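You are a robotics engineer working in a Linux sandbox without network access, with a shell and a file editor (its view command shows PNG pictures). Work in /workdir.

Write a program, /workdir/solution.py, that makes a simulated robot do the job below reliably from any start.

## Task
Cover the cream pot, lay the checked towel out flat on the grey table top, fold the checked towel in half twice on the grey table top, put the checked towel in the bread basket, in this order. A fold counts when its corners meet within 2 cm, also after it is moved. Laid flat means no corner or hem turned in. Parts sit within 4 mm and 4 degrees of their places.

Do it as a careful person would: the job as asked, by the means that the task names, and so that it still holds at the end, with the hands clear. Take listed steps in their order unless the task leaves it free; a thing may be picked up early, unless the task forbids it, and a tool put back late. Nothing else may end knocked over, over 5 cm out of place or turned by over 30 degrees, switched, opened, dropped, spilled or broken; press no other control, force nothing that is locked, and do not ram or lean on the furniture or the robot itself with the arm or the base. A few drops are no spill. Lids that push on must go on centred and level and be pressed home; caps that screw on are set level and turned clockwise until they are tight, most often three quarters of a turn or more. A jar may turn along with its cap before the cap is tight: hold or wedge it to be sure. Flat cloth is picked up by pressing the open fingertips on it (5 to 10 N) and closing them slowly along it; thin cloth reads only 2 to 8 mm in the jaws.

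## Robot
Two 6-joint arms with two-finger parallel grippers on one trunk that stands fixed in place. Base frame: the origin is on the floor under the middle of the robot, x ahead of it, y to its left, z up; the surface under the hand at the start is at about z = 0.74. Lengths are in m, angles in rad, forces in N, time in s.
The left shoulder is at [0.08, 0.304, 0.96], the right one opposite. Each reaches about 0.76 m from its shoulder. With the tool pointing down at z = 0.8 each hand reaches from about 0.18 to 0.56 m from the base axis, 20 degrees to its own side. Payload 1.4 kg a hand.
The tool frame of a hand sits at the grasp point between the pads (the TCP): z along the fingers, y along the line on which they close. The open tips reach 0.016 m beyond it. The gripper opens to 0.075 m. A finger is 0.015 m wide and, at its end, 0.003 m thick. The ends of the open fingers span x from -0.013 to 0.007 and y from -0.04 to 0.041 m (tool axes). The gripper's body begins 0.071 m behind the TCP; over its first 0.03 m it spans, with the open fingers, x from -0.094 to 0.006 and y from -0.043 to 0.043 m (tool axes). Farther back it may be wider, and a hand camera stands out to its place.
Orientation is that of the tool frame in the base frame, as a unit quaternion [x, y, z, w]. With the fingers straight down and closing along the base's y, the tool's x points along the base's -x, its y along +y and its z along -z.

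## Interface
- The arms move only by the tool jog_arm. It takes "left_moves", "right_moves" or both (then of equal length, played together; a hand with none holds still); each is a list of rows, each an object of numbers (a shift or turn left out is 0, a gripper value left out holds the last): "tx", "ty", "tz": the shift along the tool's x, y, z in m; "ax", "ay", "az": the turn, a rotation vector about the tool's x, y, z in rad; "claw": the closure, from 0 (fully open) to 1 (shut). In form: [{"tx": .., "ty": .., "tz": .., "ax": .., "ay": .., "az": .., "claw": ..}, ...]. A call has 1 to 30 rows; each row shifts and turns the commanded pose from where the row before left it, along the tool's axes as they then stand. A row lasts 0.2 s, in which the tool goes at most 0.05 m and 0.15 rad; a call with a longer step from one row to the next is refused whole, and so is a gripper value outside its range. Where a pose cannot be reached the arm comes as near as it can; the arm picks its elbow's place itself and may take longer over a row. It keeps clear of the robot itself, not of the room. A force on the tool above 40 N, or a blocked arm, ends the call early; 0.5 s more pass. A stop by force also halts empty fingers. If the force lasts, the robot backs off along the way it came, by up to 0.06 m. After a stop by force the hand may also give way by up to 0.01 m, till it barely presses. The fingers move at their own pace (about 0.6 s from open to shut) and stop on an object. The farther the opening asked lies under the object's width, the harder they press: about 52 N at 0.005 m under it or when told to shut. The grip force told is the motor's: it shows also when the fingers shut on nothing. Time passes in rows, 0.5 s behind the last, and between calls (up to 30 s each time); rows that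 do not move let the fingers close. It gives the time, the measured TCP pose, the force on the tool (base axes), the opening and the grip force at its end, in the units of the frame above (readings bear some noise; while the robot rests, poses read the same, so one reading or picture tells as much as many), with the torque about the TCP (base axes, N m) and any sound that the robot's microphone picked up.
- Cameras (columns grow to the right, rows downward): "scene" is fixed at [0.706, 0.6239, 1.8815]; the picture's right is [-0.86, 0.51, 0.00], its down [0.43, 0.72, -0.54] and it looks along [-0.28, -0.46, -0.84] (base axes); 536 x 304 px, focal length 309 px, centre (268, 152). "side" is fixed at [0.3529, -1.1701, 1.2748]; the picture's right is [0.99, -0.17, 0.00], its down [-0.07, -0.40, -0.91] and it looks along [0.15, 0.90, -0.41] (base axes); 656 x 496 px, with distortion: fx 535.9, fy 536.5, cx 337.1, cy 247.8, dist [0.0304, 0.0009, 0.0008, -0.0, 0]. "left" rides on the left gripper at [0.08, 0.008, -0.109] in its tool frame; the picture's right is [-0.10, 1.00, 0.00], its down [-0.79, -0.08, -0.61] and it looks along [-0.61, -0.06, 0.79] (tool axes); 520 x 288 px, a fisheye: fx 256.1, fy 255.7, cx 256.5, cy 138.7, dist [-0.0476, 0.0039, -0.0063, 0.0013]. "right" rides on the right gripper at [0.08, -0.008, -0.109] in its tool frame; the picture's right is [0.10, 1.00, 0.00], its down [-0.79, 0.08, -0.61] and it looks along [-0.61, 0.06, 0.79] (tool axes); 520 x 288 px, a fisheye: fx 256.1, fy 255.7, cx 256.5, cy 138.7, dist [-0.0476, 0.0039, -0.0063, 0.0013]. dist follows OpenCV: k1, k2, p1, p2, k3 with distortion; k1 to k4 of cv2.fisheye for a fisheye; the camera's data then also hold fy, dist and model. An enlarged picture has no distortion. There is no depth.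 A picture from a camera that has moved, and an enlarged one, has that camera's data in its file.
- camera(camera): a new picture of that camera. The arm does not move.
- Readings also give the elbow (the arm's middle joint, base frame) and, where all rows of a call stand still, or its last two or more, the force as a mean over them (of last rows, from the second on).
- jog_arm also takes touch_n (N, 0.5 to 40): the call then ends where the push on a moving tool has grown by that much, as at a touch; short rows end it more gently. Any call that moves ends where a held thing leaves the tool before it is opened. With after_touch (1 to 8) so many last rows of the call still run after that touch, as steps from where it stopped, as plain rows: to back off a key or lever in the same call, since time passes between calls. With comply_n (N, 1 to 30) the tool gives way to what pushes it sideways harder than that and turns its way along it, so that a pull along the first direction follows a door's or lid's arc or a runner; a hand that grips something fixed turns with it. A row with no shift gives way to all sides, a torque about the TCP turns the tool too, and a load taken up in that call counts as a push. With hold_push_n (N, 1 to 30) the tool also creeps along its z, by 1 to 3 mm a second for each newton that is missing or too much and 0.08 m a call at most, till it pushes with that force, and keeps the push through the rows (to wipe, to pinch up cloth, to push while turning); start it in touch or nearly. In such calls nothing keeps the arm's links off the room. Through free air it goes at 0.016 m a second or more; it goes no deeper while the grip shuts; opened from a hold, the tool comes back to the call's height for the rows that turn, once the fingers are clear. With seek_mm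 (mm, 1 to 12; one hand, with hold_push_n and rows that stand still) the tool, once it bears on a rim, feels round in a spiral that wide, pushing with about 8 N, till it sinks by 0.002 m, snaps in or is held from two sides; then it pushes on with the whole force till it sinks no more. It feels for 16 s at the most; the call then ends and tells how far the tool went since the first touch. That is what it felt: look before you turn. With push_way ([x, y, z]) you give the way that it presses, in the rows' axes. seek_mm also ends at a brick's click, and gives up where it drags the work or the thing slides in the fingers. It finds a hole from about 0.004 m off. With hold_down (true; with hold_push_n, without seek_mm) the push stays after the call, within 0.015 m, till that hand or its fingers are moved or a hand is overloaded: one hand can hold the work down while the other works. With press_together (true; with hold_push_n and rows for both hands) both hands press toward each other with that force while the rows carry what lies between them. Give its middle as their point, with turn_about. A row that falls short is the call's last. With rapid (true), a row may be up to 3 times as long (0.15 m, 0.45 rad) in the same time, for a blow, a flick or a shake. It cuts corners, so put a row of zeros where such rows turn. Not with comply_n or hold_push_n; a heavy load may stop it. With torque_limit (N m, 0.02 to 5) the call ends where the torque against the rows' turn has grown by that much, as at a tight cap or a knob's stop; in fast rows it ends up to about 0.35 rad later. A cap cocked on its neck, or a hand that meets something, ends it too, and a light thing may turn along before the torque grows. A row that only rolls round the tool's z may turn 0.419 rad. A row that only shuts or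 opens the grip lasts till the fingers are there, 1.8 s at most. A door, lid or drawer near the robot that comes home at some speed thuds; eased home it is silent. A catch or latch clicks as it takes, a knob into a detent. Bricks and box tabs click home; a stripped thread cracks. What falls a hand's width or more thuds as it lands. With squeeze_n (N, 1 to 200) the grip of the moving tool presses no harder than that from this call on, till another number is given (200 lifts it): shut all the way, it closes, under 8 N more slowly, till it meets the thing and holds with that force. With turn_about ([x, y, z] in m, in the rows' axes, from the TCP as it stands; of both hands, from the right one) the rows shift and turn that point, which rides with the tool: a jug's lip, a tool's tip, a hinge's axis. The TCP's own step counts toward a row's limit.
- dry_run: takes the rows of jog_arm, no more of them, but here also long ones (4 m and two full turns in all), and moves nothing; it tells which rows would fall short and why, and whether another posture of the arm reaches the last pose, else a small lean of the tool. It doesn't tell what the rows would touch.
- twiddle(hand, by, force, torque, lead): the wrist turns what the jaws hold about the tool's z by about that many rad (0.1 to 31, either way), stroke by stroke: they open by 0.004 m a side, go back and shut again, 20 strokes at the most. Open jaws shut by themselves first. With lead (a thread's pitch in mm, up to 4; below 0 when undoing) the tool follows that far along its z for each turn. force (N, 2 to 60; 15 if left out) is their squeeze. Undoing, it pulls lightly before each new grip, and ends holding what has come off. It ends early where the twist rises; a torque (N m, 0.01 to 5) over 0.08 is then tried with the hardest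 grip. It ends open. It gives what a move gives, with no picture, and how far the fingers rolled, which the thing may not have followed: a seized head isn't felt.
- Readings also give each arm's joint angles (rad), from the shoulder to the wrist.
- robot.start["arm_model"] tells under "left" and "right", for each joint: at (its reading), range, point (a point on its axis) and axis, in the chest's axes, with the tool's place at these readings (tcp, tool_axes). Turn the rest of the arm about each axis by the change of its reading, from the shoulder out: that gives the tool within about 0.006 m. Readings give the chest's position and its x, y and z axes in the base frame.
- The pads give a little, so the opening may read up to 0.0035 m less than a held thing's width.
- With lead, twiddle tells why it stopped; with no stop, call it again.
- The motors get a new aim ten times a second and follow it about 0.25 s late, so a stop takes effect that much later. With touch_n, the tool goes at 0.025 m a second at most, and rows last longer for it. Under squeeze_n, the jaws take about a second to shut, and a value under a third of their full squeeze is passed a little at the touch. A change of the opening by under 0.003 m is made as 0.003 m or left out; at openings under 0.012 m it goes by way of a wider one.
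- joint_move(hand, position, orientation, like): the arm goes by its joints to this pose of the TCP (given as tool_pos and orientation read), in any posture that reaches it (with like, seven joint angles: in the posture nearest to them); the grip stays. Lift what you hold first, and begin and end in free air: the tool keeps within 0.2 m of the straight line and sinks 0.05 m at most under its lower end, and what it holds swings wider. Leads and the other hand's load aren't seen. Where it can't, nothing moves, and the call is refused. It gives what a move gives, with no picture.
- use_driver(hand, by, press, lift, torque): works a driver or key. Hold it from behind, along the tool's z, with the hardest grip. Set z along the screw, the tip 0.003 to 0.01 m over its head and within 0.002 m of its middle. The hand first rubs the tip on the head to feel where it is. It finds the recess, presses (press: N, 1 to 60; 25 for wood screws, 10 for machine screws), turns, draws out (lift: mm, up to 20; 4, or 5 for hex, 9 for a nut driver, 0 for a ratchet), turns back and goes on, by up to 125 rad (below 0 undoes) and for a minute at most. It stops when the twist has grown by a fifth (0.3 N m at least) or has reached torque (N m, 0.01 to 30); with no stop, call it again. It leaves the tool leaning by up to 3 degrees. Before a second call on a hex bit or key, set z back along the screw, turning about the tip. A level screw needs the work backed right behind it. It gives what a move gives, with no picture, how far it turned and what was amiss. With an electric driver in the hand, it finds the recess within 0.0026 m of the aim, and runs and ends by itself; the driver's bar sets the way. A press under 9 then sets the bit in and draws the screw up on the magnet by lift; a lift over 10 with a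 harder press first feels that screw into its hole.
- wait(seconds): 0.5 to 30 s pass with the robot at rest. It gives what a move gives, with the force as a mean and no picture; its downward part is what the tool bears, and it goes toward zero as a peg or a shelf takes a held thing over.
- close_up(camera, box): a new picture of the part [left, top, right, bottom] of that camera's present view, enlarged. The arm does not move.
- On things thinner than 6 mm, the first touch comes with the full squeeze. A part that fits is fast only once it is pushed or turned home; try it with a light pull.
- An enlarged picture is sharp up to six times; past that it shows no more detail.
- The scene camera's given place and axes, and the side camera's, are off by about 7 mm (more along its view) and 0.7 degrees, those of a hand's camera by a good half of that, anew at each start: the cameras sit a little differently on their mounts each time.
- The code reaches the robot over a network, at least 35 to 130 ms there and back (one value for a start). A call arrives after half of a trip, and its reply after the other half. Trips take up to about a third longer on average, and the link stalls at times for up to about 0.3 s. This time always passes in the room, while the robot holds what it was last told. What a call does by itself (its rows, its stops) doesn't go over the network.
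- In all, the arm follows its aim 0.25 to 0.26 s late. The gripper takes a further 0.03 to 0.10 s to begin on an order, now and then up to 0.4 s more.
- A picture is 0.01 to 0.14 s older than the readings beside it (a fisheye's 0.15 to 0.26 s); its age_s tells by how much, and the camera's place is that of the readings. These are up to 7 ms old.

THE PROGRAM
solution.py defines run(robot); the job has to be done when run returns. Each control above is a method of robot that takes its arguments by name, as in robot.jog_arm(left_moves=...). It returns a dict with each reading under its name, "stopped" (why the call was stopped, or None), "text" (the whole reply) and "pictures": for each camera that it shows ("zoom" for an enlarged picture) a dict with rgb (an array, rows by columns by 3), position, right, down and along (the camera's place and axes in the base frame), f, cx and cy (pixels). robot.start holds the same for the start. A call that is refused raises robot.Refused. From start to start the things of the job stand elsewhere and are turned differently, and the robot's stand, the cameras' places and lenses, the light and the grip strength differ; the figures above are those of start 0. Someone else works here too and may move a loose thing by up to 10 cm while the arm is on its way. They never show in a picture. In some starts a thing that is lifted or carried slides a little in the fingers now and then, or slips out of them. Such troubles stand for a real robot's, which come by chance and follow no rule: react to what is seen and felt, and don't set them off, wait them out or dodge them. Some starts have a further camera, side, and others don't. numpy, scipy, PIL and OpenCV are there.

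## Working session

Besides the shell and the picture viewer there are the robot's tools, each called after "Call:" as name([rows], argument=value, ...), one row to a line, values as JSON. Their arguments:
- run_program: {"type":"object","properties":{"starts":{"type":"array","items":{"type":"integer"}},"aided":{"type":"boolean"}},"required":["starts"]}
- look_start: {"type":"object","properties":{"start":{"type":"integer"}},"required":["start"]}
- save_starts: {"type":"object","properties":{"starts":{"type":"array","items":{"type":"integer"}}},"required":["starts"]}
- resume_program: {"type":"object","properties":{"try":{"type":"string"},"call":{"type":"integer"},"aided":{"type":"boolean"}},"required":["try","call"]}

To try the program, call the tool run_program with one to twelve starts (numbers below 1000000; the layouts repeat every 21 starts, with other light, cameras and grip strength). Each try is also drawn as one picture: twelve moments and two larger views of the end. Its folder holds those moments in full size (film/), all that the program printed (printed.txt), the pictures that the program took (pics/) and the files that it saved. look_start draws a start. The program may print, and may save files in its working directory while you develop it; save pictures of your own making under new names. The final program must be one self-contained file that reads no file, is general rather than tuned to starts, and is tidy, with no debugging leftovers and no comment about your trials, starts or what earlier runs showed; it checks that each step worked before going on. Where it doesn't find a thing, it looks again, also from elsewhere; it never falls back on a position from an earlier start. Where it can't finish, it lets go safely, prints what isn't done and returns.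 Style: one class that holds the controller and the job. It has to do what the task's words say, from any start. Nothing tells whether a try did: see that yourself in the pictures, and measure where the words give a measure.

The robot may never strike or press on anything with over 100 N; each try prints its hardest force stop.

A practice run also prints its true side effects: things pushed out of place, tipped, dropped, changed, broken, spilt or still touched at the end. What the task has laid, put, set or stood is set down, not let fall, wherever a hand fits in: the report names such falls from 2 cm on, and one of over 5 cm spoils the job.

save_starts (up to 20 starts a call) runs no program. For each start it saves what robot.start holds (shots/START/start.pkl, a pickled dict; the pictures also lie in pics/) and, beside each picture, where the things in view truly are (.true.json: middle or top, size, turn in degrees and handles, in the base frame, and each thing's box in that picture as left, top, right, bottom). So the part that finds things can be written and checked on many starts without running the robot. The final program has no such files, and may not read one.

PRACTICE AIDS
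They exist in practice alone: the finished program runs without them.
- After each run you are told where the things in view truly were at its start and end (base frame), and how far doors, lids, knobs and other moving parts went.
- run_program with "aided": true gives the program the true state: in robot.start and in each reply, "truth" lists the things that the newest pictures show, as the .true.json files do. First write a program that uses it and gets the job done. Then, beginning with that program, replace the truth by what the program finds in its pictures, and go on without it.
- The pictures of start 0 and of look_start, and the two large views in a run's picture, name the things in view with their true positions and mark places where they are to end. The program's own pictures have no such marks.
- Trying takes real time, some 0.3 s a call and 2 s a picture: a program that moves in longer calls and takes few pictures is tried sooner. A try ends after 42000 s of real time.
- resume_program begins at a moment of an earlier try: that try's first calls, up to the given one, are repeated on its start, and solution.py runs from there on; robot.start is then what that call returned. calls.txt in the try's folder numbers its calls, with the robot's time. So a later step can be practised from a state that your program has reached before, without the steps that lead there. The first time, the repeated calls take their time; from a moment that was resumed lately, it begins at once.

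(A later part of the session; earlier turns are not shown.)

```bash
cd /workdir; cat src/50_fold.py
```

```text
    # ------------------------------------------------------------------ folding the towel and putting it away

    def frame_of(self, towel):
        """The middle of the rectangle round the towel, and the steps from there to its far and its left side."""
        box = self.rectangle_of(towel)[0]
        ahead, aside = sorted((box[1:3] - box[:2]) / 2, key=lambda step: -abs(unit(step) @ way(self.table_turn)))
        return box.mean(0), ahead * np.sign(ahead @ way(self.table_turn)), aside * np.sign(aside @ across(way(self.table_turn)))

    @staticmethod
    def reach_of(towel, point, direction):
        """How far the stripes that run in a direction go on from a point."""
        steps, aside = np.arange(0, 0.3, CELL / 2), np.linspace(-0.5, 0.5, 20, endpoint=False) * CHECK
        band = point + steps[:, None, None] * direction + aside[:, None] * across(direction)
        swing = abs(on_map(towel.blue, band) @ np.exp(2j * np.pi * aside / CHECK)) * on_map(towel.mask, band).any(1)
        return steps[swing > 0.45 * np.median(swing[swing > 0])].max()

    @staticmethod
    def course(origin, direction, heading, steps):
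        """Places along a line, from rows of the distance, the height and the fingers' backward slant."""
        return [slanted(origin + distance * direction, height, heading, -slant * direction) for distance, height, slant in steps]

    def trail(self, courses, gap=0.035):
        """Lift the cloth clear of the table, trail it out along its course and let it go."""
        self.move({hand: [np.r_[self.place[hand][:2], course[0][2], self.place[hand][3:]]] for hand, course in courses.items()}, pace=0.03)
        self.note("shot2", "lifted")
        self.move({hand: course[:1] for hand, course in courses.items()}, pace=0.03, rest=4)
        self.check_hold(courses)
        self.note("shot2", "hangs")
        self.move({hand: course[1:] for hand, course in courses.items()}, pace=0.02, rest=1)
        self.check_hold(courses)
        self.note("shot2", "down")
        self.let_go(courses, gap)

    @staticmethod
    def phase_of(blue, mask, point, direction):
        """The swing of a map's blueness with the checks along a direction, near a point, as a complex number."""
        offsets = GRID[mask] - point[:2]
        weights = np.exp(-(norm(offsets) / 0.035)**2) + 1e-12
        swing = blue[mask] - np.average(blue[mask], weights=weights)
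        return np.average(swing * np.exp(-2j * np.pi * (offsets @ direction) / CHECK), weights=weights)

    def midway(self, towel, point, direction, length):
        """The middle of the cloth, so long in a direction, on a line through a point, judged by the hems that show."""
        middles = []
        for step in (direction, -direction):
            end = point + self.reach_of(towel, point, step) * step
            beyond = end + np.outer([0.008], step) + np.outer([-0.02, 0, 0.02], across(step))
            if on_map(towel.seen, beyond).all() and (abs(self.on_table(beyond)) < TABLE_HALF).all():
                middles.append(end - (length / 2 + 0.004) * step)
        return np.mean(middles or [point], 0)

    def crease_of(self, towel, along, direction, length, insets):
        """The cloth's middle line, which runs between two rows of checks, with a point so far in from each of its ends."""
        def on_line(point):
            return point + self.miss(crease, towel.blue, towel.mask, point) * direction

        middle = self.frame_of(towel)[0]
        line = [self.midway(towel, middle + share * along, direction, length) for share in np.linspace(-0.7, 0.7, 7)]
        border = np.exp(1.33j * np.sign(sum(self.phase_of(towel.blue, towel.mask, point, direction).imag for point in line)))
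        crease = SimpleNamespace(direction=direction, border=border, mask=towel.mask, ends=[])
        self.note("aim", [round(1000 * float(self.miss(crease, towel.blue, towel.mask, point))) for point in line])
        for points, outward, inset in zip((line[4:], line[:3]), (unit(along), -unit(along)), insets):
            point = on_line(np.median(points, 0))
            crease.ends.append(on_line(point + (self.reach_of(towel, point, outward) - inset) * outward))
        return crease

    def miss(self, crease, blue, mask, point):
        """How far a crease lies from a point, by the checks on a map."""
        return -np.angle(self.phase_of(blue, mask, point, crease.direction) / crease.border) * CHECK / (2 * np.pi)

    def pinch_crease(self, crease, points):
        """Press the fingertips down on both sides of a crease, look that they are evenly placed, and pinch it up."""
        def press_miss(hand):
            view = self.look(hand)
            blue, seen = self.mapped(view, self.blueness(view), self.fingertips(hand)[2])
            return self.miss(crease, blue, seen & crease.mask, self.fingertips(hand))

        unsure = places = {hand: self.grasp_place(hand, point, across(crease.direction), 0.15) for hand, point in points.items()}
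        self.hover(places, CREASE_BITE)
        for tries_left in range(3, -1, -1):
            self.press(unsure, 0.0012, 3)
            misses = {hand: press_miss(hand) for hand in unsure}
            self.note("misses", {hand: round(1000 * off, 1) for hand, off in misses.items()})
            unsure = {hand: shifted(places[hand], 0.6 * off * crease.direction) for hand, off in misses.items() if abs(off) > 0.0035}
            if not unsure or not tries_left:
                break
            places.update(unsure)
            self.nudge({hand: 0.045 * UP for hand in unsure}, 0.025)
            self.move({hand: [shifted(place, rise=0.02)] for hand, place in unsure.items()})
        self.level(places)
        if not self.gather(places, CREASE_BITE, 0.03):
            raise RuntimeError("the jaws do not catch the crease")
        self.note("ridge", *places)

    def fold_lengthwise(self, towel):
        """Pinch up the middle of both short hems and trail the two halves out, one on the other. Returns the strip."""
        ahead, aside = self.frame_of(towel)[1:]
        crease = self.crease_of(towel, aside, unit(ahead), TOWEL_SHORT, (0.016, 0.016))
        self.pinch_crease(crease, dict(zip(HANDS, crease.ends)))
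        apart = norm(self.fingertips("left") - self.fingertips("right"))
        travel = min(0.23, -0.02 - self.abreast(0.29))
        centre = np.clip(self.on_table(np.array([0.4, 0.05]))[1], self.basket_edge + 0.29, 0.33)
        steps = [(share * travel, height, slant) for share, height, slant in
                 ((0, 0.172, 0), (0, 0.15, 0), (0.3, 0.13, 0.08), (0.55, 0.097, 0.2), (0.88, 0.045, 0.54), (1, 0.022, 0.6))]
        self.trail({hand: self.course(self.spot(-0.02, centre + apart / 2 * SIDE[hand]), -way(self.table_turn),
                                      self.table_turn + np.pi / 2 * np.sign(self.place[hand][3] - self.table_turn), steps) for hand in HANDS})
        return self.checked(self.overlook(centre), TOWEL_LONG, TOWEL_SHORT / 2)

    def take_ridge(self, towel):
        """Raise a ridge across the strip from its first crease, where a pinch moves both layers, and take it at the open hems."""
        ahead, aside = self.frame_of(towel)[1:]
        crease = self.crease_of(towel, ahead, unit(aside), TOWEL_LONG, (0.024, 0.012))
        self.park("right")
        self.pinch_crease(crease, {"left": crease.ends[1]})
        near = self.place["left"].copy()
        self.move({"left": [shifted(near, 0.006 * unit(ahead), RIDGE_LIFT), shifted(near, rise=RIDGE_LIFT - 0.03)]}, pace=0.02)
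        self.note("shot2", "raised")
        self.grip(["left"], 0.06)
        far = self.grasp_place("left", crease.ends[0] + (self.fingertips("left")[:2] - crease.ends[1]) @ unit(aside) * unit(aside), ahead, 0.15)
        if far is None:
            raise RuntimeError("the towel lies out of reach")
        self.move({"left": [shifted(near, rise=0.06), shifted(far, rise=0.09), shifted(far, rise=0.016)]}, pace=0.025)
        self.settle(["left"], 0.0015, 3)
        self.note("ridge", "left")
        self.grip(["left"], 0)
        self.note("shot2", "gripped", self.opening("left"))
        self.check_hold(["left"])

    def fold_across(self, towel):
        """Lift the strip by its middle and draw both ends up over the table's left edge, which keeps them from turning under.

        Held at the open hems, the cloth hangs and trails askew. Returns the packet.
        """
        self.take_ridge(towel)
        skew, lean = 0.48, self.place["left"][4]
        travel = max(0.3, TABLE_HALF[1] - self.on_table(np.array([0.4, 0.08]))[1])
        edge = max(-0.22, self.abreast(0.3))
        slope = min(np.tan(skew), (-0.07 - edge) / travel)
        steps = ((-0.06, 0.27, 0), (-0.06, 0.1, 0), (0.02, 0.08, 0.3), (0.14, 0.04, 0.85), (travel, 0.022, 1))
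        course = [place_at(self.spot(edge + slope * max(inward, 0), TABLE_HALF[1] - inward), height,
                           self.table_turn + share * (np.arctan(slope) - skew), lean + (1 - share) * skew, 0.6 * share) for inward, height, share in steps]
        self.move({"left": [np.r_[self.place["left"][:2], course[0][2:]]]}, pace=0.03)
        self.trail({"left": course})
        return self.checked(self.overlook(TABLE_HALF[1] - travel + 0.08), TOWEL_LONG / 2, TOWEL_SHORT / 2)

    def checked(self, towel, long, short):
        """Pass a folded towel on if it is no bigger than it should be: a layer whose corner is off stands out."""
        box = self.rectangle_of(towel)[0]
        excess = np.sort(norm(box[1:3] - box[:2])) - [short, long]
        self.note("folded", towel, excess)
        if excess.max() > 0.05 or excess.min() < -0.02:
            raise RuntimeError("the corners of the fold do not meet")
        return towel

    def scoop(self, towel):
        """Slide the right hand's lower finger under the last crease and shut the jaws on all four layers."""
        middle, ahead, aside = self.frame_of(towel)
        inward = unit(aside)
        crease = middle - inward * self.reach_of(towel, middle, -inward)
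        start = place_at(crease - 0.003 * inward - 0.004 * unit(ahead), 0.018, bearing(ahead), 0, 1.1)
        self.move({"right": [self.raised("right"), shifted(start, rise=0.1), shifted(start, rise=0.02)]}, claw=0.47)
        self.settle(["right"], 0.0025, 2)
        self.nudge({"right": -0.026 * UP})
        self.nudge({"right": np.r_[0.052 * inward, 0]}, 0.005, touch_n=18)
        self.grip(["right"], 0)
        self.note("scooped", self.opening("right"))
        self.check_hold(["right"])
        self.move({"right": [place_at(crease, 0.07, start[3], 0, 0.8)]}, pace=0.025)

    def put_in_basket(self, towel):
        """Draw the packet by its crease in a bend over the basket's rim, so that its corners trail all the way."""
        self.park("left")
        self.confirm_basket()
        self.scoop(towel)
        along = way(self.basket[2])
        course = [place_at(self.basket[:2] + ahead * along + aside * across(along), height, self.basket[2] + heading, 0, cant)
                  for ahead, aside, height, heading, cant in
                  ((0.12, 0.26, 0.12, 0.3, 0.4), (0.165, 0.12, 0.14, 0.1, 0.3), (0.165, 0, 0.15, -0.4, 0.3), (0.11, -0.06, 0.15, -1.1, 0.4),
                   (0.02, -0.04, 0.11, -1.6, 0.5), (-0.07, 0, 0.03, -1.57, 0.4))]
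        for part in (course[:2], course[2:4], course[4:]):
            self.move({"right": part}, pace=0.025)
            self.note("shot2", "drawn")
        self.check_hold(["right"])
        self.let_go(["right"], 0.03)
        towel = self.checked(self.towel_in([self.view_down("right", self.basket, 0.22)]), TOWEL_LONG / 2, TOWEL_SHORT / 2)
        self.note("in basket", self.off_basket(towel.points).max())
        if self.off_basket(towel.points).max() > 0.01:
            raise RuntimeError("the towel does not lie in the basket")

    def confirm_basket(self):
        """Look at the basket anew, since it may have been moved."""
        views = [self.look("scene")]
        for swing in (-0.6, 0.6, 0):
            self.regard("right", at_height(self.basket, TABLE_Z), 0.26, swing)
            views.append(self.look("right"))
        if not self.find_basket(views):
            raise RuntimeError("the basket is not to be seen")

    # ------------------------------------------------------------------ the whole job

    def lid_sits(self):
        hand = min(HANDS, key=lambda hand: norm(self.pot[:3] - SHOULDER[hand]))
        self.park(OTHER[hand])
        sits = self.inspect_pot(hand) and self.covered()
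        self.park(hand)
        return sits

    def come_to_rest(self):
        """Lower whatever a hand still holds, let it go and take both hands clear."""
        for hand in HANDS:
            self.take_stock(hand)
            with contextlib.suppress(*SETBACKS):
                if self.holds(hand):
                    self.move({hand: [place_at(self.place[hand], 0.03, *self.place[hand][3:])]}, pace=0.02, touch_n=12)
            with contextlib.suppress(*SETBACKS):
                self.give_up_hold(hand)

    def work(self):
        """Take the steps in their order, and start over where one goes wrong."""
        self.survey()
        for _ in range(5):
            self.done = 0
            self.cover_pot()
            self.done = 1
            self.note("COVERED")
            towel = self.flatten()
            self.done = 2
            self.note("FLAT")
            try:
                towel = self.fold_across(self.fold_lengthwise(towel))
                self.done = 3
                self.put_in_basket(towel)
                if self.lid_sits():
                    return
            except SETBACKS as setback:
                self.note("TROUBLE", setback)
                self.recover()
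        raise RuntimeError("the towel does not come out neatly")

    def run(self):
        try:
            self.work()
            print("The job is done.")
        except (*SETBACKS, self.robot.Refused) as setback:
            self.come_to_rest()
            print(f"Not done: {', '.join(STEPS[self.done:])} ({setback}).")
```

```bash
cd /workdir; cat tmp/g4.py tmp/base.py tmp/e8.py tmp/pp.py tmp/state.py; cat tmp/h4.py; ls runs | tail -30
```

```text
def pairs(C): return [mm(C[a]-C[b]) for a,b in ((0,3),(1,2),(0,1),(2,3))]
def watch(J,R):
    base=J.note
    def note(*a):
        if a[0]=='folded':
            towel=a[1]; C=fresh(J,R); R.say('FOLDED',round(towel.area,3),(a[2]*1000).round(1),'GAP',pairs(C),'OUT',mm(R.th['checked towel']['corners']))
            dev_zoom(J,'scene',at_height(towel.points.mean(0),.75),.27 if towel.area>.4 else .17); return
        if a[0]=='ridge':
            for h in a[1:]: J.look(h)
            R.say('RIDGE',[round(J.opening(h),4) for h in a[1:]],[J.fingertips(h) for h in a[1:]]); R.towel(); return
        if a[0]=='shot2':
            R.say(*a); H=[J.fingertips(h) for h in HANDS if J.holds(h)]
            if H:
                P=np.mean(H,0); P[2]=(P[2]+.74)/2
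                for cam in ('side','scene'):
                    if cam in R.start['pictures']: dev_zoom(J,cam,P,.2)
            R.say('  gaps',pairs(fresh(J,R)),[J.fingertips(h) for h in HANDS if J.holds(h)]); return
        base(*a)
    J.note=note
def experiment(R):
    J,s=restore(R); watch(J,R)
    t=J.overlook(J.on_table(np.array([.4,0]))[1])
    if t.area>.7: t=J.fold_lengthwise(t)
    if t.area>.4: t=J.fold_across(t)
    if V.get('stop'): return
    J.put_in_basket(t)
LAYOUTS={0: [0.564, 0.436, 0.345, -0.363], 1: [0.595, 0.196, 0.45, -0.518], 2: [0.734, 0.29, 0.483, -0.496], 3: [0.275, 0.726, 0.716, 0.027], 4: [0.647, 0.035, 0.401, -0.687], 5: [0.607, 0.198, 0.441, -0.519], 6: [0.656, 0.304, 0.441, -0.395], 7: [0.681, 0.192, 0.45, -0.525], 8: [0.641, 0.042, 0.395, -0.688], 9: [0.695, 0.303, 0.41, -0.423], 10: [0.6, 0.283, 0.445, -0.453], 11: [0.622, 0.21, 0.439, -0.56], 12: [0.605, 0.341, 0.373, -0.436], 13: [0.579, 0.261, 0.391, -0.447], 14: [0.693, 0.396, 0.41, -0.324], 15: [0.497, 0.336, 0.304, -0.402], 16: [0.645, 0.432, 0.44, -0.322], 17: [0.695, 0.179, 0.441, -0.586], 18: [0.593, 0.278, 0.345, -0.514], 19: [0.643, 0.276, 0.379, -0.512], 20: [0.655, 0.297, 0.413, -0.448]}
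def layout(R):
    k=np.array(R.th['sour cream lid']['centre'][:2]+R.th['basket']['top'][:2]); return min(LAYOUTS,key=lambda s:norm(k-LAYOUTS[s]))
def setup(R):
    J=TowelJob(R)
    def note(*a):
        R.say(*a); th=R.th
        if a[0]=='table' and 'grey table top' in th: T=th['grey table top']; R.say('  ERR',(a[1]-np.r_[T['top'][:2],np.radians(T['yaw']+90)])*[1000,1000,57.3])
        if a[0]=='basket' and 'basket' in th: T=th['basket']; R.say('  ERR',(a[1]-np.r_[T['top'][:2],np.radians(T['yaw']+90)])*[1000,1000,57.3])
        if a[0] in('inspected','lid held') and 'sour cream lid' in th: R.say('  TRUE',th['sour cream pot']['centre'],th['sour cream lid']['centre'],th['sour cream lid']['tilt'])
        if a[0] in('hanging','laid','TROUBLE','shot','shot2'):
            P=at_height(J.spot(-0.17,J.centre),0.8)
            if a[0]=='shot2':
                H=[J.fingertips(h) for h in HANDS if J.holds(h)]; P=np.mean(H,0) if H else np.mean(fresh(J,R),0); P[2]=(P[2]+.74)/2
            dev_zoom(J,'side' if a[0] in('shot2','hanging') and 'side' in R.start['pictures'] and not(a[0]=='shot2' and P[1]<-.3 and P[1]*R.start['pictures']['side']['position'][1]>0) else 'scene',P,0.4 if a[0]!='shot2' else 0.25); R.towel()
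        if a[0]=='setting':
            for h in a[1:]: R.say(h,J.fingertips(h))
    J.note=note
    return J
def gaps(R,tag,pairs):
    C=R.towel(); R.say('GAP',tag,[((C[a]-C[b])*1000).round().tolist() for a,b in pairs])
def fresh(J,R):
    if not any(t['name']=='checked towel' for t in R.log[-1][2].get('truth',[])): J.look('scene')
    return np.array(R.th['checked towel']['own_corners'])
KEYS='joint_error base_error mount table_middle table_turn pot lid basket basket_edge board board_edge centre lane'.split()
def keep(J): pickle.dump({k:getattr(J,k) for k in KEYS},open('job.pkl','wb'))
def restore(R):
    now=R.wait(seconds=0.5); R.camera(camera='scene'); t0=R.start['time_s']
    s=min(STATES,key=lambda s:min(abs(t-t0)+1000*norm(np.array(p)-now['left_tool_pos']) for t,p in STATES[s][2])); st,d,_=STATES[s]
    R.start={**st,'pictures':{c:{**p,'rgb':np.zeros(p['rgb'],np.uint8)} for c,p in st['pictures'].items()}}
    J=setup(R); J.__dict__.update(d); J.state=now
    if J.board is None: J.board=np.r_[J.spot(J.board_edge+.047,.355),J.table_turn]; J.lane=max(-.17,J.abreast(.35))
    keep(J); pickle.dump(R.start,open('start.pkl','wb'))
    for h in HANDS: J.take_stock(h)
    R.say('restored',s); return J,s
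class Late(Exception): pass
def pairs(C): return [((C[a]-C[b])*1000).round().astype(int).tolist() for a,b in ((0,3),(1,2),(0,1),(2,3))]
def experiment(R):
    J=setup(R); n=layout(R); J.inset2={0:.04,15:.02,18:.055,4:.02,8:.04,2:.055,1:.02,6:.04,9:.055,12:.02,13:.04,14:.055}.get(n,.04); R.say('layout',n,J.inset2); base=J.note
    def note(*a):
        if a[0]=='folded':
            towel=a[1]; C=fresh(J,R); R.say('FOLDED',round(towel.area,3),(a[2]*1000).round(1),'GAP',pairs(C))
            if J.off_basket(towel.points.mean(0))>0:
                m,ahead,aside=J.frame_of(towel)
                if towel.area>.4:
                    for h in HANDS: J.park(OTHER[h]); J.view_down(h,m+SIDE[h]*.75*aside,.14)
                else: J.park('right'); J.view_down('left',m,.17)
            dev_zoom(J,'scene',at_height(towel.points.mean(0),.75),.27 if towel.area>.4 else .17)
            return
        if a[0]=='ridge':
            for h in a[1:]: J.look(h)
            R.say('RIDGE',[round(J.opening(h),4) for h in a[1:]],[J.fingertips(h) for h in a[1:]]); R.towel(); return
        if a[0]=='shot2' and a[1]!='hangs': return
        if a[0]=='hanging': return
        base(*a)
        if a[0]=='flat?':
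            C=fresh(J,R); R.say('  TRUE sides',(norm(C-np.roll(C,1,0))*1000).round(),'z',((C[:,2]-.74)*1000).round(),'x',(J.on_table(C)[:,0]*1000).round())
        if a[0]=='COVERED': keep(J)
        if a[0]=='ROUND' and R.t>LIMIT: raise Late()
    J.note=note
    try:
        J.work(); R.say('DONE'); J.survey=lambda:None; J.cover_pot=lambda:None
        while R.t<LIMIT-200: J.work(); R.say('DONE')
    except Late: pass
LIMIT=560
def true(J,R):
    t=next((t for t in R.log[-1][2].get('truth',[]) if t['name']=='checked towel'),None)
    if t is None: J.look('scene'); t=R.th['checked towel']
    return np.array(t['own_corners'])
def mm(x): return (np.array(x)*1000).round().astype(int).tolist()
def cant_of(J,h,d):
    y=J.pose(h)[1][:,1]; return round(float(np.degrees(y[2]*np.sign(y[:2]@d))),1)
def hold(J,hands,claws,force,**k):
    down=np.mean([-UP@J.aimed[h][1] for h in hands],0)
    J.follow({h:[J.aimed[h]]*len(claws) for h in hands},claws,hold_push_n=force,push_way=unit(down).tolist(),**k)
def shut(J,places,w,force,steps=1,end=0.):
    c=1-w/FULL_OPENING; hold(J,places,[c]*(2 if force<9 else 5)+list(np.linspace(c,1-end/FULL_OPENING,steps+1)[1:]),force)
def undo(J,places,w,force=7):
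    J.move({h:[shifted(p,rise=-.008)] for h,p in places.items()},pace=.012)
    J.follow({h:[J.aimed[h]] for h in places},1-min(w+.004,.075)/FULL_OPENING)
    J.move({h:[shifted(p,rise=.03)] for h,p in places.items()},pace=.02)
def lever(J,h):
    """where the load bears, along the tool's y, from the fingertips' middle"""
    ax=J.pose(h)[1]; F=np.array(J.state[h+'_force'])@ax; T=np.array(J.state[h+'_ft_torque'])@ax
    return (T[0]+FINGERTIP[2]*F[1])/min(F[2],-3)
def roll(J,h,a):
    p,ax=J.aimed[h]; new=ax@turn([a,0,0]); return (p+(ax-new)@FINGERTIP,new)
def level(J,R,hands,w,force,n=4,gain=.018):
    c=1-w/FULL_OPENING; hold(J,hands,[c]*3,force)
    for _ in range(n):
        im={h:np.clip(lever(J,h)/(w/2+.002),-1,1) for h in hands}; R.say('  level',{h[0]:(round(im[h],2),J.state[h+'_force'][2],round(float(np.degrees(J.pose(h)[1][2,1])),1)) for h in hands})
        if max(map(abs,im.values()))<.3: break
        down=np.mean([-UP@J.aimed[h][1] for h in hands],0)
        J.follow({h:[roll(J,h,-gain*im[h]*(abs(im[h])>.15))]*2 for h in hands},hold_push_n=force,push_way=unit(down).tolist())
"""state.py RUN_START... -> tmp/st.py with the job's state for resumes (keyed by layout)"""
import sys; sys.path.insert(0,'.')
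from dev import *
import base64,zlib
out={}
for run in sys.argv[1:]:
    L=log(run); res=os.path.exists(f'runs/{run}/start.pkl')
    if not os.path.exists(f'runs/{run}/job.pkl'): J,V,L=scene_job(run)
    st=dict(pickle.load(open(f'runs/{run}/start.pkl','rb')) if res else L[0][2]); st['pictures']={c:{**p,'rgb':p['rgb'].shape} for c,p in st['pictures'].items()}; st.pop('truth',None); st.pop('text',None)
    f=f'runs/{run}/job.pkl'
    keys='joint_error base_error mount table_middle table_turn pot lid basket basket_edge board_edge centre'.split()
    d=pickle.load(open(f,'rb')) if os.path.exists(f) else {k:getattr(J,k) for k in keys}
    if not os.path.exists(f):
        import re; txt=open(f'runs/{run}/out.txt').read(); num=lambda k:np.array(re.findall(r'r\] '+k+r' \[([^\]]*)\]',txt)[-1].split(),float)
        t=num('table'); d.update(table_middle=t[:2],table_turn=t[2],basket=num('basket'))
    out[run]=(st,d,[(r['time_s'],list(r['left_tool_pos'])) for n,k,r in L if 'left_tool_pos' in r])
open('tmp/st.py','w').write('import base64,zlib\nSTATES=pickle.loads(zlib.decompress(base64.b64decode(%r)))\n'%base64.b64encode(zlib.compress(pickle.dumps(out))))
def pairs(C): return [mm(C[a]-C[b]) for a,b in ((0,3),(1,2),(0,1),(2,3))]
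def shot(J,R,tag,P=None,rad=.2,cams=('side','scene')):
    H=[J.fingertips(h) for h in HANDS if J.holds(h)]
    if P is None: P=np.mean(H,0) if H else fresh(J,R).mean(0); P[2]=(P[2]+.74)/2
    for cam in cams:
        if cam in R.start['pictures']: dev_zoom(J,cam,P,rad)
    C=fresh(J,R); R.say(tag,pairs(C),'at',mm(C),[mm(h) for h in H],[round(J.opening(h),4) for h in HANDS])
def ends(J,R):
    C=fresh(J,R)[:,:2]; a,b=(C[0]+C[3])/2,(C[1]+C[2])/2
    r,l=(a,b) if a[1]<b[1] else (b,a); aside=unit(l-r); return r,l,-across(aside),aside
def dpinch(J,hand,inner,outward,w,heading,lean=0,stay=1):
    place=place_at(inner+outward*w/2,0,heading,lean); J.hover({hand:place},w); J.press({hand:place}); J.level([hand])
    p,A=J.aimed[hand]; c=1-w/FULL_OPENING; sh=np.r_[-outward*w/2*stay,0]
    J.bear({hand:[(p+s*sh,A) for s in (.33,.66,1,1,1)]},[c+(1-c)*s for s in (.33,.66,1,1,1)])
    J.place[hand]=shifted(place,sh[:2]); J.move({hand:[shifted(J.place[hand],rise=.03)]},pace=.02)
def A(J,R):
    r,l,ahead,aside=ends(J,R); J.park('left'); mid=r-.082*ahead
    dpinch(J,'right',mid+V.get('bite',.032)*aside,-aside,V.get('bite',.032)+.01,bearing(ahead)); shot(J,R,'pinched',rad=.13)
    h=bearing(ahead); at=lambda s,z,sl=0:slanted(mid+s*aside,z,h,sl*aside)
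    J.move({'right':[at(.05,.1),at(.07,.18),at(.09,.22)]},pace=.03); shot(J,R,'up')
    l=fresh(J,R)[:,:2]; l=(l[1]+l[2])/2-.082*ahead; at=lambda s,z,sl=0:slanted(l+s*aside,z,h,sl*aside)
    J.move({'right':[at(-.13,.17,-.1),at(-.07,.1,-.2)]},pace=.03); shot(J,R,'over',rad=.16)
    J.move({'right':[at(-.04,.05,-.3),at(-.03,.03,-.3)]},pace=.02); shot(J,R,'down',rad=.16)
    J.grip(['right'],.04); J.move({'right':[at(0,.05,-.3),at(.02,.14,-.3)]},pace=.025); J.park('right'); shot(J,R,'end',at_height(l-.1*aside,.75),.17)
def B(J,R):
    r,l,ahead,aside=ends(J,R); J.park('left'); mid=(r+l)/2-V.get('inset',.075)*ahead; h=bearing(ahead)
    place=place_at(mid,0,h); J.hover({'right':place},.075); J.press({'right':place},.0012,3); J.catch_crease({'right':place},.075); shot(J,R,'pinched',rad=.13)
    at=lambda s,z,sl=0:slanted(mid+s*aside,z,h,sl*aside); H=V.get('H',.12)
    J.move({'right':[at(-.03,H*.6,.1),at(-.15,H,.3)]},pace=.04); shot(J,R,'half')
    J.move({'right':[at(-.25,H,.4)]},pace=.04); shot(J,R,'late')
def G(J,R):
    r,l,ahead,aside=ends(J,R); J.park('right'); h=bearing(ahead); w=V.get('w',.05); lean=V.get('lean',.3)
    t=J.towel_in([J.view_down('left',(r+l)/2-.1*ahead)])
    mid=(r+l)/2-.08*ahead; mid=mid-ahead*(J.reach_of(t,mid,-ahead)-V.get('inset',.012))
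    border=np.exp(1.33j*np.sign(J.phase_of(t.blue,t.mask,mid,aside).imag)); cr=SimpleNamespace(direction=aside,border=border,mask=t.mask,places={})
    R.say('miss',J.miss(cr,t.blue,t.mask,mid),mid); mid=mid+J.miss(cr,t.blue,t.mask,mid)*aside
    cr.places['left']=place_at(mid,0,h,lean); J.note=lambda *a:R.say(*a); J.pinch_crease(cr,['left'],w); shot(J,R,'pinched',rad=.13)
    J.move({'left':[place_at(mid+.04*ahead,.15,h,lean-.1)]},pace=.03); shot(J,R,'tent')
    J.move({'left':[place_at(mid+.075*ahead,.31,h,lean-.6)]},pace=.03,rest=3); R.say('axes',J.pose('left')[1][:,2]); shot(J,R,'hang')
    if V.get('stop'): return
    at=lambda i,z,c=0:place_at(J.spot(-.18,TABLE_HALF[1]-i),z,h,lean-.6,c)
    J.move({'left':[at(-.06,.31),at(-.06,.1)]},pace=.04,rest=2); shot(J,R,'outside',at_height(J.spot(-.18,.65),.72))
    at=lambda i,z,c=0:place_at(J.spot(-.18,TABLE_HALF[1]-i),z,h-.6*c/.6,(lean-.6)*(1-c/.6),c)
    J.move({'left':[at(.02,.08,.15),at(.14,.04,.5),at(.34,.022,.6)]},pace=.025); shot(J,R,'down')
    J.note=lambda *a:None; J.let_go(['left'],.035); J.park('left'); shot(J,R,'end',at_height(J.spot(-.18,.4),.75),.18)
def comb(J,R,h,lean,x=-.18):
    at=lambda i,z,c=0:place_at(J.spot(x,TABLE_HALF[1]-i),z,h,lean,c)
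    J.move({'left':[at(-.06,.27),at(-.06,.1)]},pace=.04,rest=2); R.say('outside',pairs(fresh(J,R)))
    J.move({'left':[at(.02,.08,.15),at(.14,.04,.5),at(.34,.022,.6)]},pace=.025); shot(J,R,'down',cams=['scene'])
    if V.get('quick'): return
    J.note=lambda *a:None; J.let_go(['left'],.035); J.park('left'); shot(J,R,'end',at_height(J.spot(x,.38),.75),.18)
def H(J,R):
    h=0; p=J.place['left'].copy(); lean=p[4]=.3; w=V.get('w',.045); R.say(p)
    J.move({'left':[place_at(p[:2]+[.005,0],V.get('lift',.045),h,lean)]},pace=.02); shot(J,R,'raised',rad=.13,cams=['side'])
    J.move({'left':[place_at(p,.02,h,lean)]},pace=.02); J.grip(['left'],w)
    J.move({'left':[place_at(p,.07,h,lean)]},pace=.03); shot(J,R,'ridge',at_height(p[:2]+[.07,0],.75),.13); J.look('left')
    q=p[:2]+[V.get('on',.075),0]
    J.move({'left':[place_at(q,.07,h,lean),place_at(q,V.get('z',.009),h,lean)]},pace=.02); J.settle(['left'],.0015,3); J.look('left')
    J.grip(['left'],0); shot(J,R,'gripped',rad=.13,cams=['side'])
    J.move({'left':[place_at(q,.26,h,lean)]},pace=.03,rest=3); shot(J,R,'hang')
    comb(J,R,h,lean)
def H2(J,R):
    h=0; lean=V.get('lean',.3); J.place['left'][4]=.3; q=np.array([.468-V['inset'],.005])
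    J.move({'left':[place_at(q,.07,h,lean),place_at(q,V.get('z',.007),h,lean)]},pace=.02); J.settle(['left'],.0015,3)
    J.grip(['left'],0); shot(J,R,'gripped',rad=.13,cams=['side'])
    lean+=V.get('skew',0)
    J.move({'left':[place_at(q,.27,h,lean)]},pace=.03,rest=3); shot(J,R,'hang',cams=['scene'])
    comb(J,R,h,lean)
def experiment(R):
    J,s=restore(R); J.note=lambda *a:None
    globals()[V['f']](J,R)
029_start96
030_start96
031_start96
032_start96
033_start96
034_start105
034_start106
034_start107
034_start109
034_start111
034_start113
034_start114
034_start117
034_start118
034_start119
034_start120
034_start123
035_start106
036_start106
037_start106
038_start106
039_start106
040_start106
041_start106
042_start106
043_start106
044_start106
045_start106
046_start106
047_start106
```

```bash
cd /workdir; cat runs/047_start106/out.txt; cat runs/046_start106/out.txt; cat tmp/yy.py
```

```text
[2 335s 4r] restored 042_start106
[8 341s 25r] aim [3, 3, 2, 2, 3, 2, 1]
[14 351s 53r] misses {'left': np.float64(-4.3)}
[21 357s 81r] misses {'left': np.float64(-1.1)}
[24 366s 224r] pinched {'left': 0.0021}
[25 366s 226r] RIDGE [0.0021] [array([0.315, 0.002, 0.756])]
[25 366s 226r]  towel [[0.449, -0.228, 0.741], [0.452, 0.23, 0.741], [0.454, 0.233, 0.746], [0.451, -0.223, 0.742]] 0.48 0.773
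[26 367s 247r] shot2 raised
[28 367s 250r]   gaps [[-2, -4, -1], [-2, -3, -5], [-3, -438, 0], [3, 437, 4]] [array([ 0.323, -0.005,  0.788])]
[32 372s 275r] RIDGE [0.0597] [array([ 0.457, -0.003,  0.755])]
[32 372s 275r]  towel [[0.443, -0.22, 0.741], [0.446, 0.218, 0.741], [0.448, 0.221, 0.747], [0.445, -0.216, 0.742]] 0.46 0.782
[33 374s 284r] shot2 gripped 0.003
[35 374s 287r]   gaps [[-2, -5, -1], [-8, 5, -4], [-1, -419, 0], [7, 409, 3]] [array([ 0.456, -0.002,  0.754])]
[37 377s 316r] shot2 lifted
[39 377s 319r]   gaps [[4, 7, -15], [-21, 21, -53], [8, -29, 40], [17, 15, -2]] [array([ 0.457, -0.003,  1.014])]
[40 382s 354r] shot2 hangs
[42 382s 359r]   gaps [[4, 13, -16], [-13, 37, -50], [9, -29, 36], [8, 5, -2]] [array([0.363, 0.432, 1.015])]
[44 389s 422r] shot2 down
[46 389s 425r]   gaps [[-2, 15, 3], [-58, 45, -3], [40, -34, 3], [16, 4, 3]] [array([0.508, 0.073, 0.77 ])]
[47 390s 435r] setting left
[47 390s 435r] left [0.508 0.073 0.758]
[55 399s 472r] FOLDED 0.278 [29.7 28.3] GAP [[-2, 15, 3], [-57, 44, -4], [40, -34, 3], [15, 5, 4]] OUT [[365, 98, 756], [521, 49, 757], [569, 274, 745], [379, 317, 743]]
[56 399s 474r] end
[2 367s 3r] restored 043_start106
[8 374s 37r] gripped [[-1, -3, -1], [-2, -1, -4], [0, -438, 0], [1, 436, 3]] at [[454, -213, 741], [454, 225, 741], [456, 226, 745], [455, -210, 742]] [[450, 4, 747]] [0.0036, 0.0747]
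[10 377s 66r] hang [[-1, 3, -10], [-4, -9, -6], [6, -8, 2], [-3, 20, -6]] at [[543, 0, 787], [537, 8, 785], [541, 17, 791], [544, -3, 797]] [[448, 10, 996]] [0.0036, 0.0747]
[11 381s 106r] outside [[-1, 3, -9], [-6, -12, -7], [7, 3, 3], [-2, 12, -5]]
[13 386s 154r] down [[0, 7, 5], [-6, 5, -5], [7, -3, 1], [-1, 5, 9]] at [[484, 240, 746], [477, 243, 745], [483, 238, 750], [484, 233, 741]] [[398, 33, 766]] [0.0036, 0.0747]
[13 386s 154r] end
"""yy.py RUN_START COLS [from [to]]: all fixed-camera zooms and plain hand pictures"""
import sys; sys.path.insert(0,'.')
from dev import *
ims=[]; cols=int(sys.argv[2]); lo,hi=(list(map(int,sys.argv[3:]))+[0,9999][len(sys.argv)-3:])
for run in sys.argv[1].split(','):
  for i,(n,k,r) in enumerate(log(run)):
    if lo<=i<=hi and (n=='close_up' and k['camera'] not in S.HANDS or n=='camera' and k['camera'] in S.HANDS):
        im=r['pictures']['zoom' if n=='close_up' else k['camera']]['rgb'][...,::-1].copy()
        if n=='camera': im=im[:,70:450].copy()
        ims.append(label(im,str(i)))
mont(ims,'tmp/m.png',cols,1560//cols)
```

```bash
cd /workdir; cat runs/043_start106/out.txt; cat runs/045_start106/out.txt; cat runs/042_start106/out.txt; OMP_NUM_THREADS=1 python3 tmp/yy.py 047_start106,043_start106 4 20 36
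```

```text
[2 362s 17r] restored 042_start106
[2 362s 17r] [ 0.318  0.005  0.757 -0.002  0.3    0.   ]
[4 363s 34r] raised [[-3, -4, -1], [-1, -3, -6], [-4, -451, 0], [2, 450, 5]] at [[445, -221, 741], [449, 230, 741], [450, 233, 747], [448, -217, 742]] [[323, 4, 786]] [0.0039, 0.0747]
[9 366s 63r] ridge [[-2, -4, -1], [-2, -3, -6], [-3, -451, 0], [3, 450, 5]] at [[445, -221, 741], [448, 230, 741], [450, 233, 747], [447, -217, 742]] [] [0.0447, 0.0747]
[15 370s 92r] gripped [[-3, -6, -2], [-1, 1, -6], [-6, -423, 0], [4, 416, 4]] at [[439, -207, 741], [445, 216, 741], [446, 215, 747], [442, -201, 743]] [[393, 5, 748]] [0.003, 0.0747]
[18 374s 125r] hang [[-13, 35, -8], [-3, -20, -6], [-3, -2, -2], [-7, 57, 0]] at [[419, 29, 770], [422, 31, 772], [425, 51, 778], [432, -6, 778]] [[393, 6, 996]] [0.003, 0.0747]
[19 378s 153r] outside [[-22, 21, -9], [-3, -19, -7], [-2, -3, -2], [-17, 43, 0]]
[21 382s 209r] down [[-14, 9, 3], [-17, 2, -4], [5, 0, 0], [-2, 7, 7]] at [[423, 255, 745], [418, 255, 745], [435, 253, 749], [437, 246, 742]] [[396, 33, 764]] [0.003, 0.0747]
[26 388s 241r] end [[-14, 9, 3], [-17, 2, -4], [4, 0, 0], [-1, 7, 7]] at [[422, 255, 745], [418, 255, 745], [435, 253, 749], [436, 246, 742]] [] [0.075, 0.0747]
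[26 388s 241r] end
[2 367s 4r] restored 043_start106
[8 374s 47r] gripped [[-8, -14, -1], [-8, 7, -6], [-4, -434, 0], [4, 413, 5]] at [[450, -212, 741], [454, 222, 741], [462, 215, 747], [458, -198, 742]] [[422, 6, 745]] [0.0027, 0.0747]
[10 377s 78r] hang [[-8, 7, -22], [-23, -36, -21], [7, 0, 2], [8, 43, -3]] at [[467, 6, 775], [460, 6, 773], [483, 42, 794], [475, -1, 797]] [[423, 8, 998]] [0.0027, 0.0747]
[11 381s 107r] outside [[-13, 1, -22], [-32, -38, -23], [3, 1, 1], [16, 38, 0]]
[13 385s 152r] down [[-11, 19, 2], [-33, 20, -3], [10, -4, 2], [12, 3, 3]] at [[442, 245, 744], [432, 249, 742], [465, 229, 745], [453, 226, 742]] [[398, 32, 766]] [0.003, 0.0747]
[13 385s 152r] end
[2 335s 4r] restored 034_start106
[5 341s 24r] miss -0.0058502163900084544 [0.32  0.004]
[9 346s 47r] misses {'left': np.float64(5.4)}
[16 352s 81r] misses {'left': np.float64(-1.5)}
[20 361s 212r] pinched {'left': 0.0039}
[20 361s 212r] ridge left
[22 361s 214r] pinched [[-3, -5, -1], [-2, -3, -5], [-2, -459, 0], [1, 457, 4]] at [[448, -225, 741], [450, 234, 741], [452, 237, 746], [451, -220, 742]] [[318, 5, 757]] [0.0039, 0.0747]
[25 363s 225r] tent [[-3, -4, -1], [-1, -3, -6], [-1, -263, 0], [-1, 262, 5]] at [[438, -132, 741], [439, 131, 741], [440, 134, 747], [441, -128, 742]] [[359, -2, 895]] [0.0039, 0.0747]
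[26 365s 236r] axes [ 0.133 -0.377 -0.917]
[28 365s 237r] hang [[-12, 13, -8], [6, -16, -6], [-12, -11, -2], [-6, 40, 0]] at [[433, 23, 781], [445, 34, 783], [439, 50, 789], [445, 10, 789]] [[393, -1, 1041]] [0.0039, 0.0747]
[31 370s 263r] outside [[-18, 15, -5], [2, -19, -7], [-8, -10, -2], [-12, 44, 4]] at [[417, 455, 581], [425, 465, 583], [423, 484, 590], [435, 440, 586]] [[407, 431, 850]] [0.0039, 0.0747]
[34 374s 287r] down [[-11, 6, 1], [-15, 9, -8], [-2, 0, -1], [6, -3, 10]] at [[485, 275, 743], [487, 275, 744], [502, 266, 752], [496, 269, 742]] [[397, 33, 765]] [0.0036, 0.0747]
[39 380s 304r] end [[-11, 7, 2], [-15, 9, -8], [-2, 1, -1], [6, -3, 11]] at [[485, 276, 743], [487, 275, 744], [502, 266, 752], [496, 269, 741]] [] [0.0747, 0.0747]
[39 380s 304r] end
```

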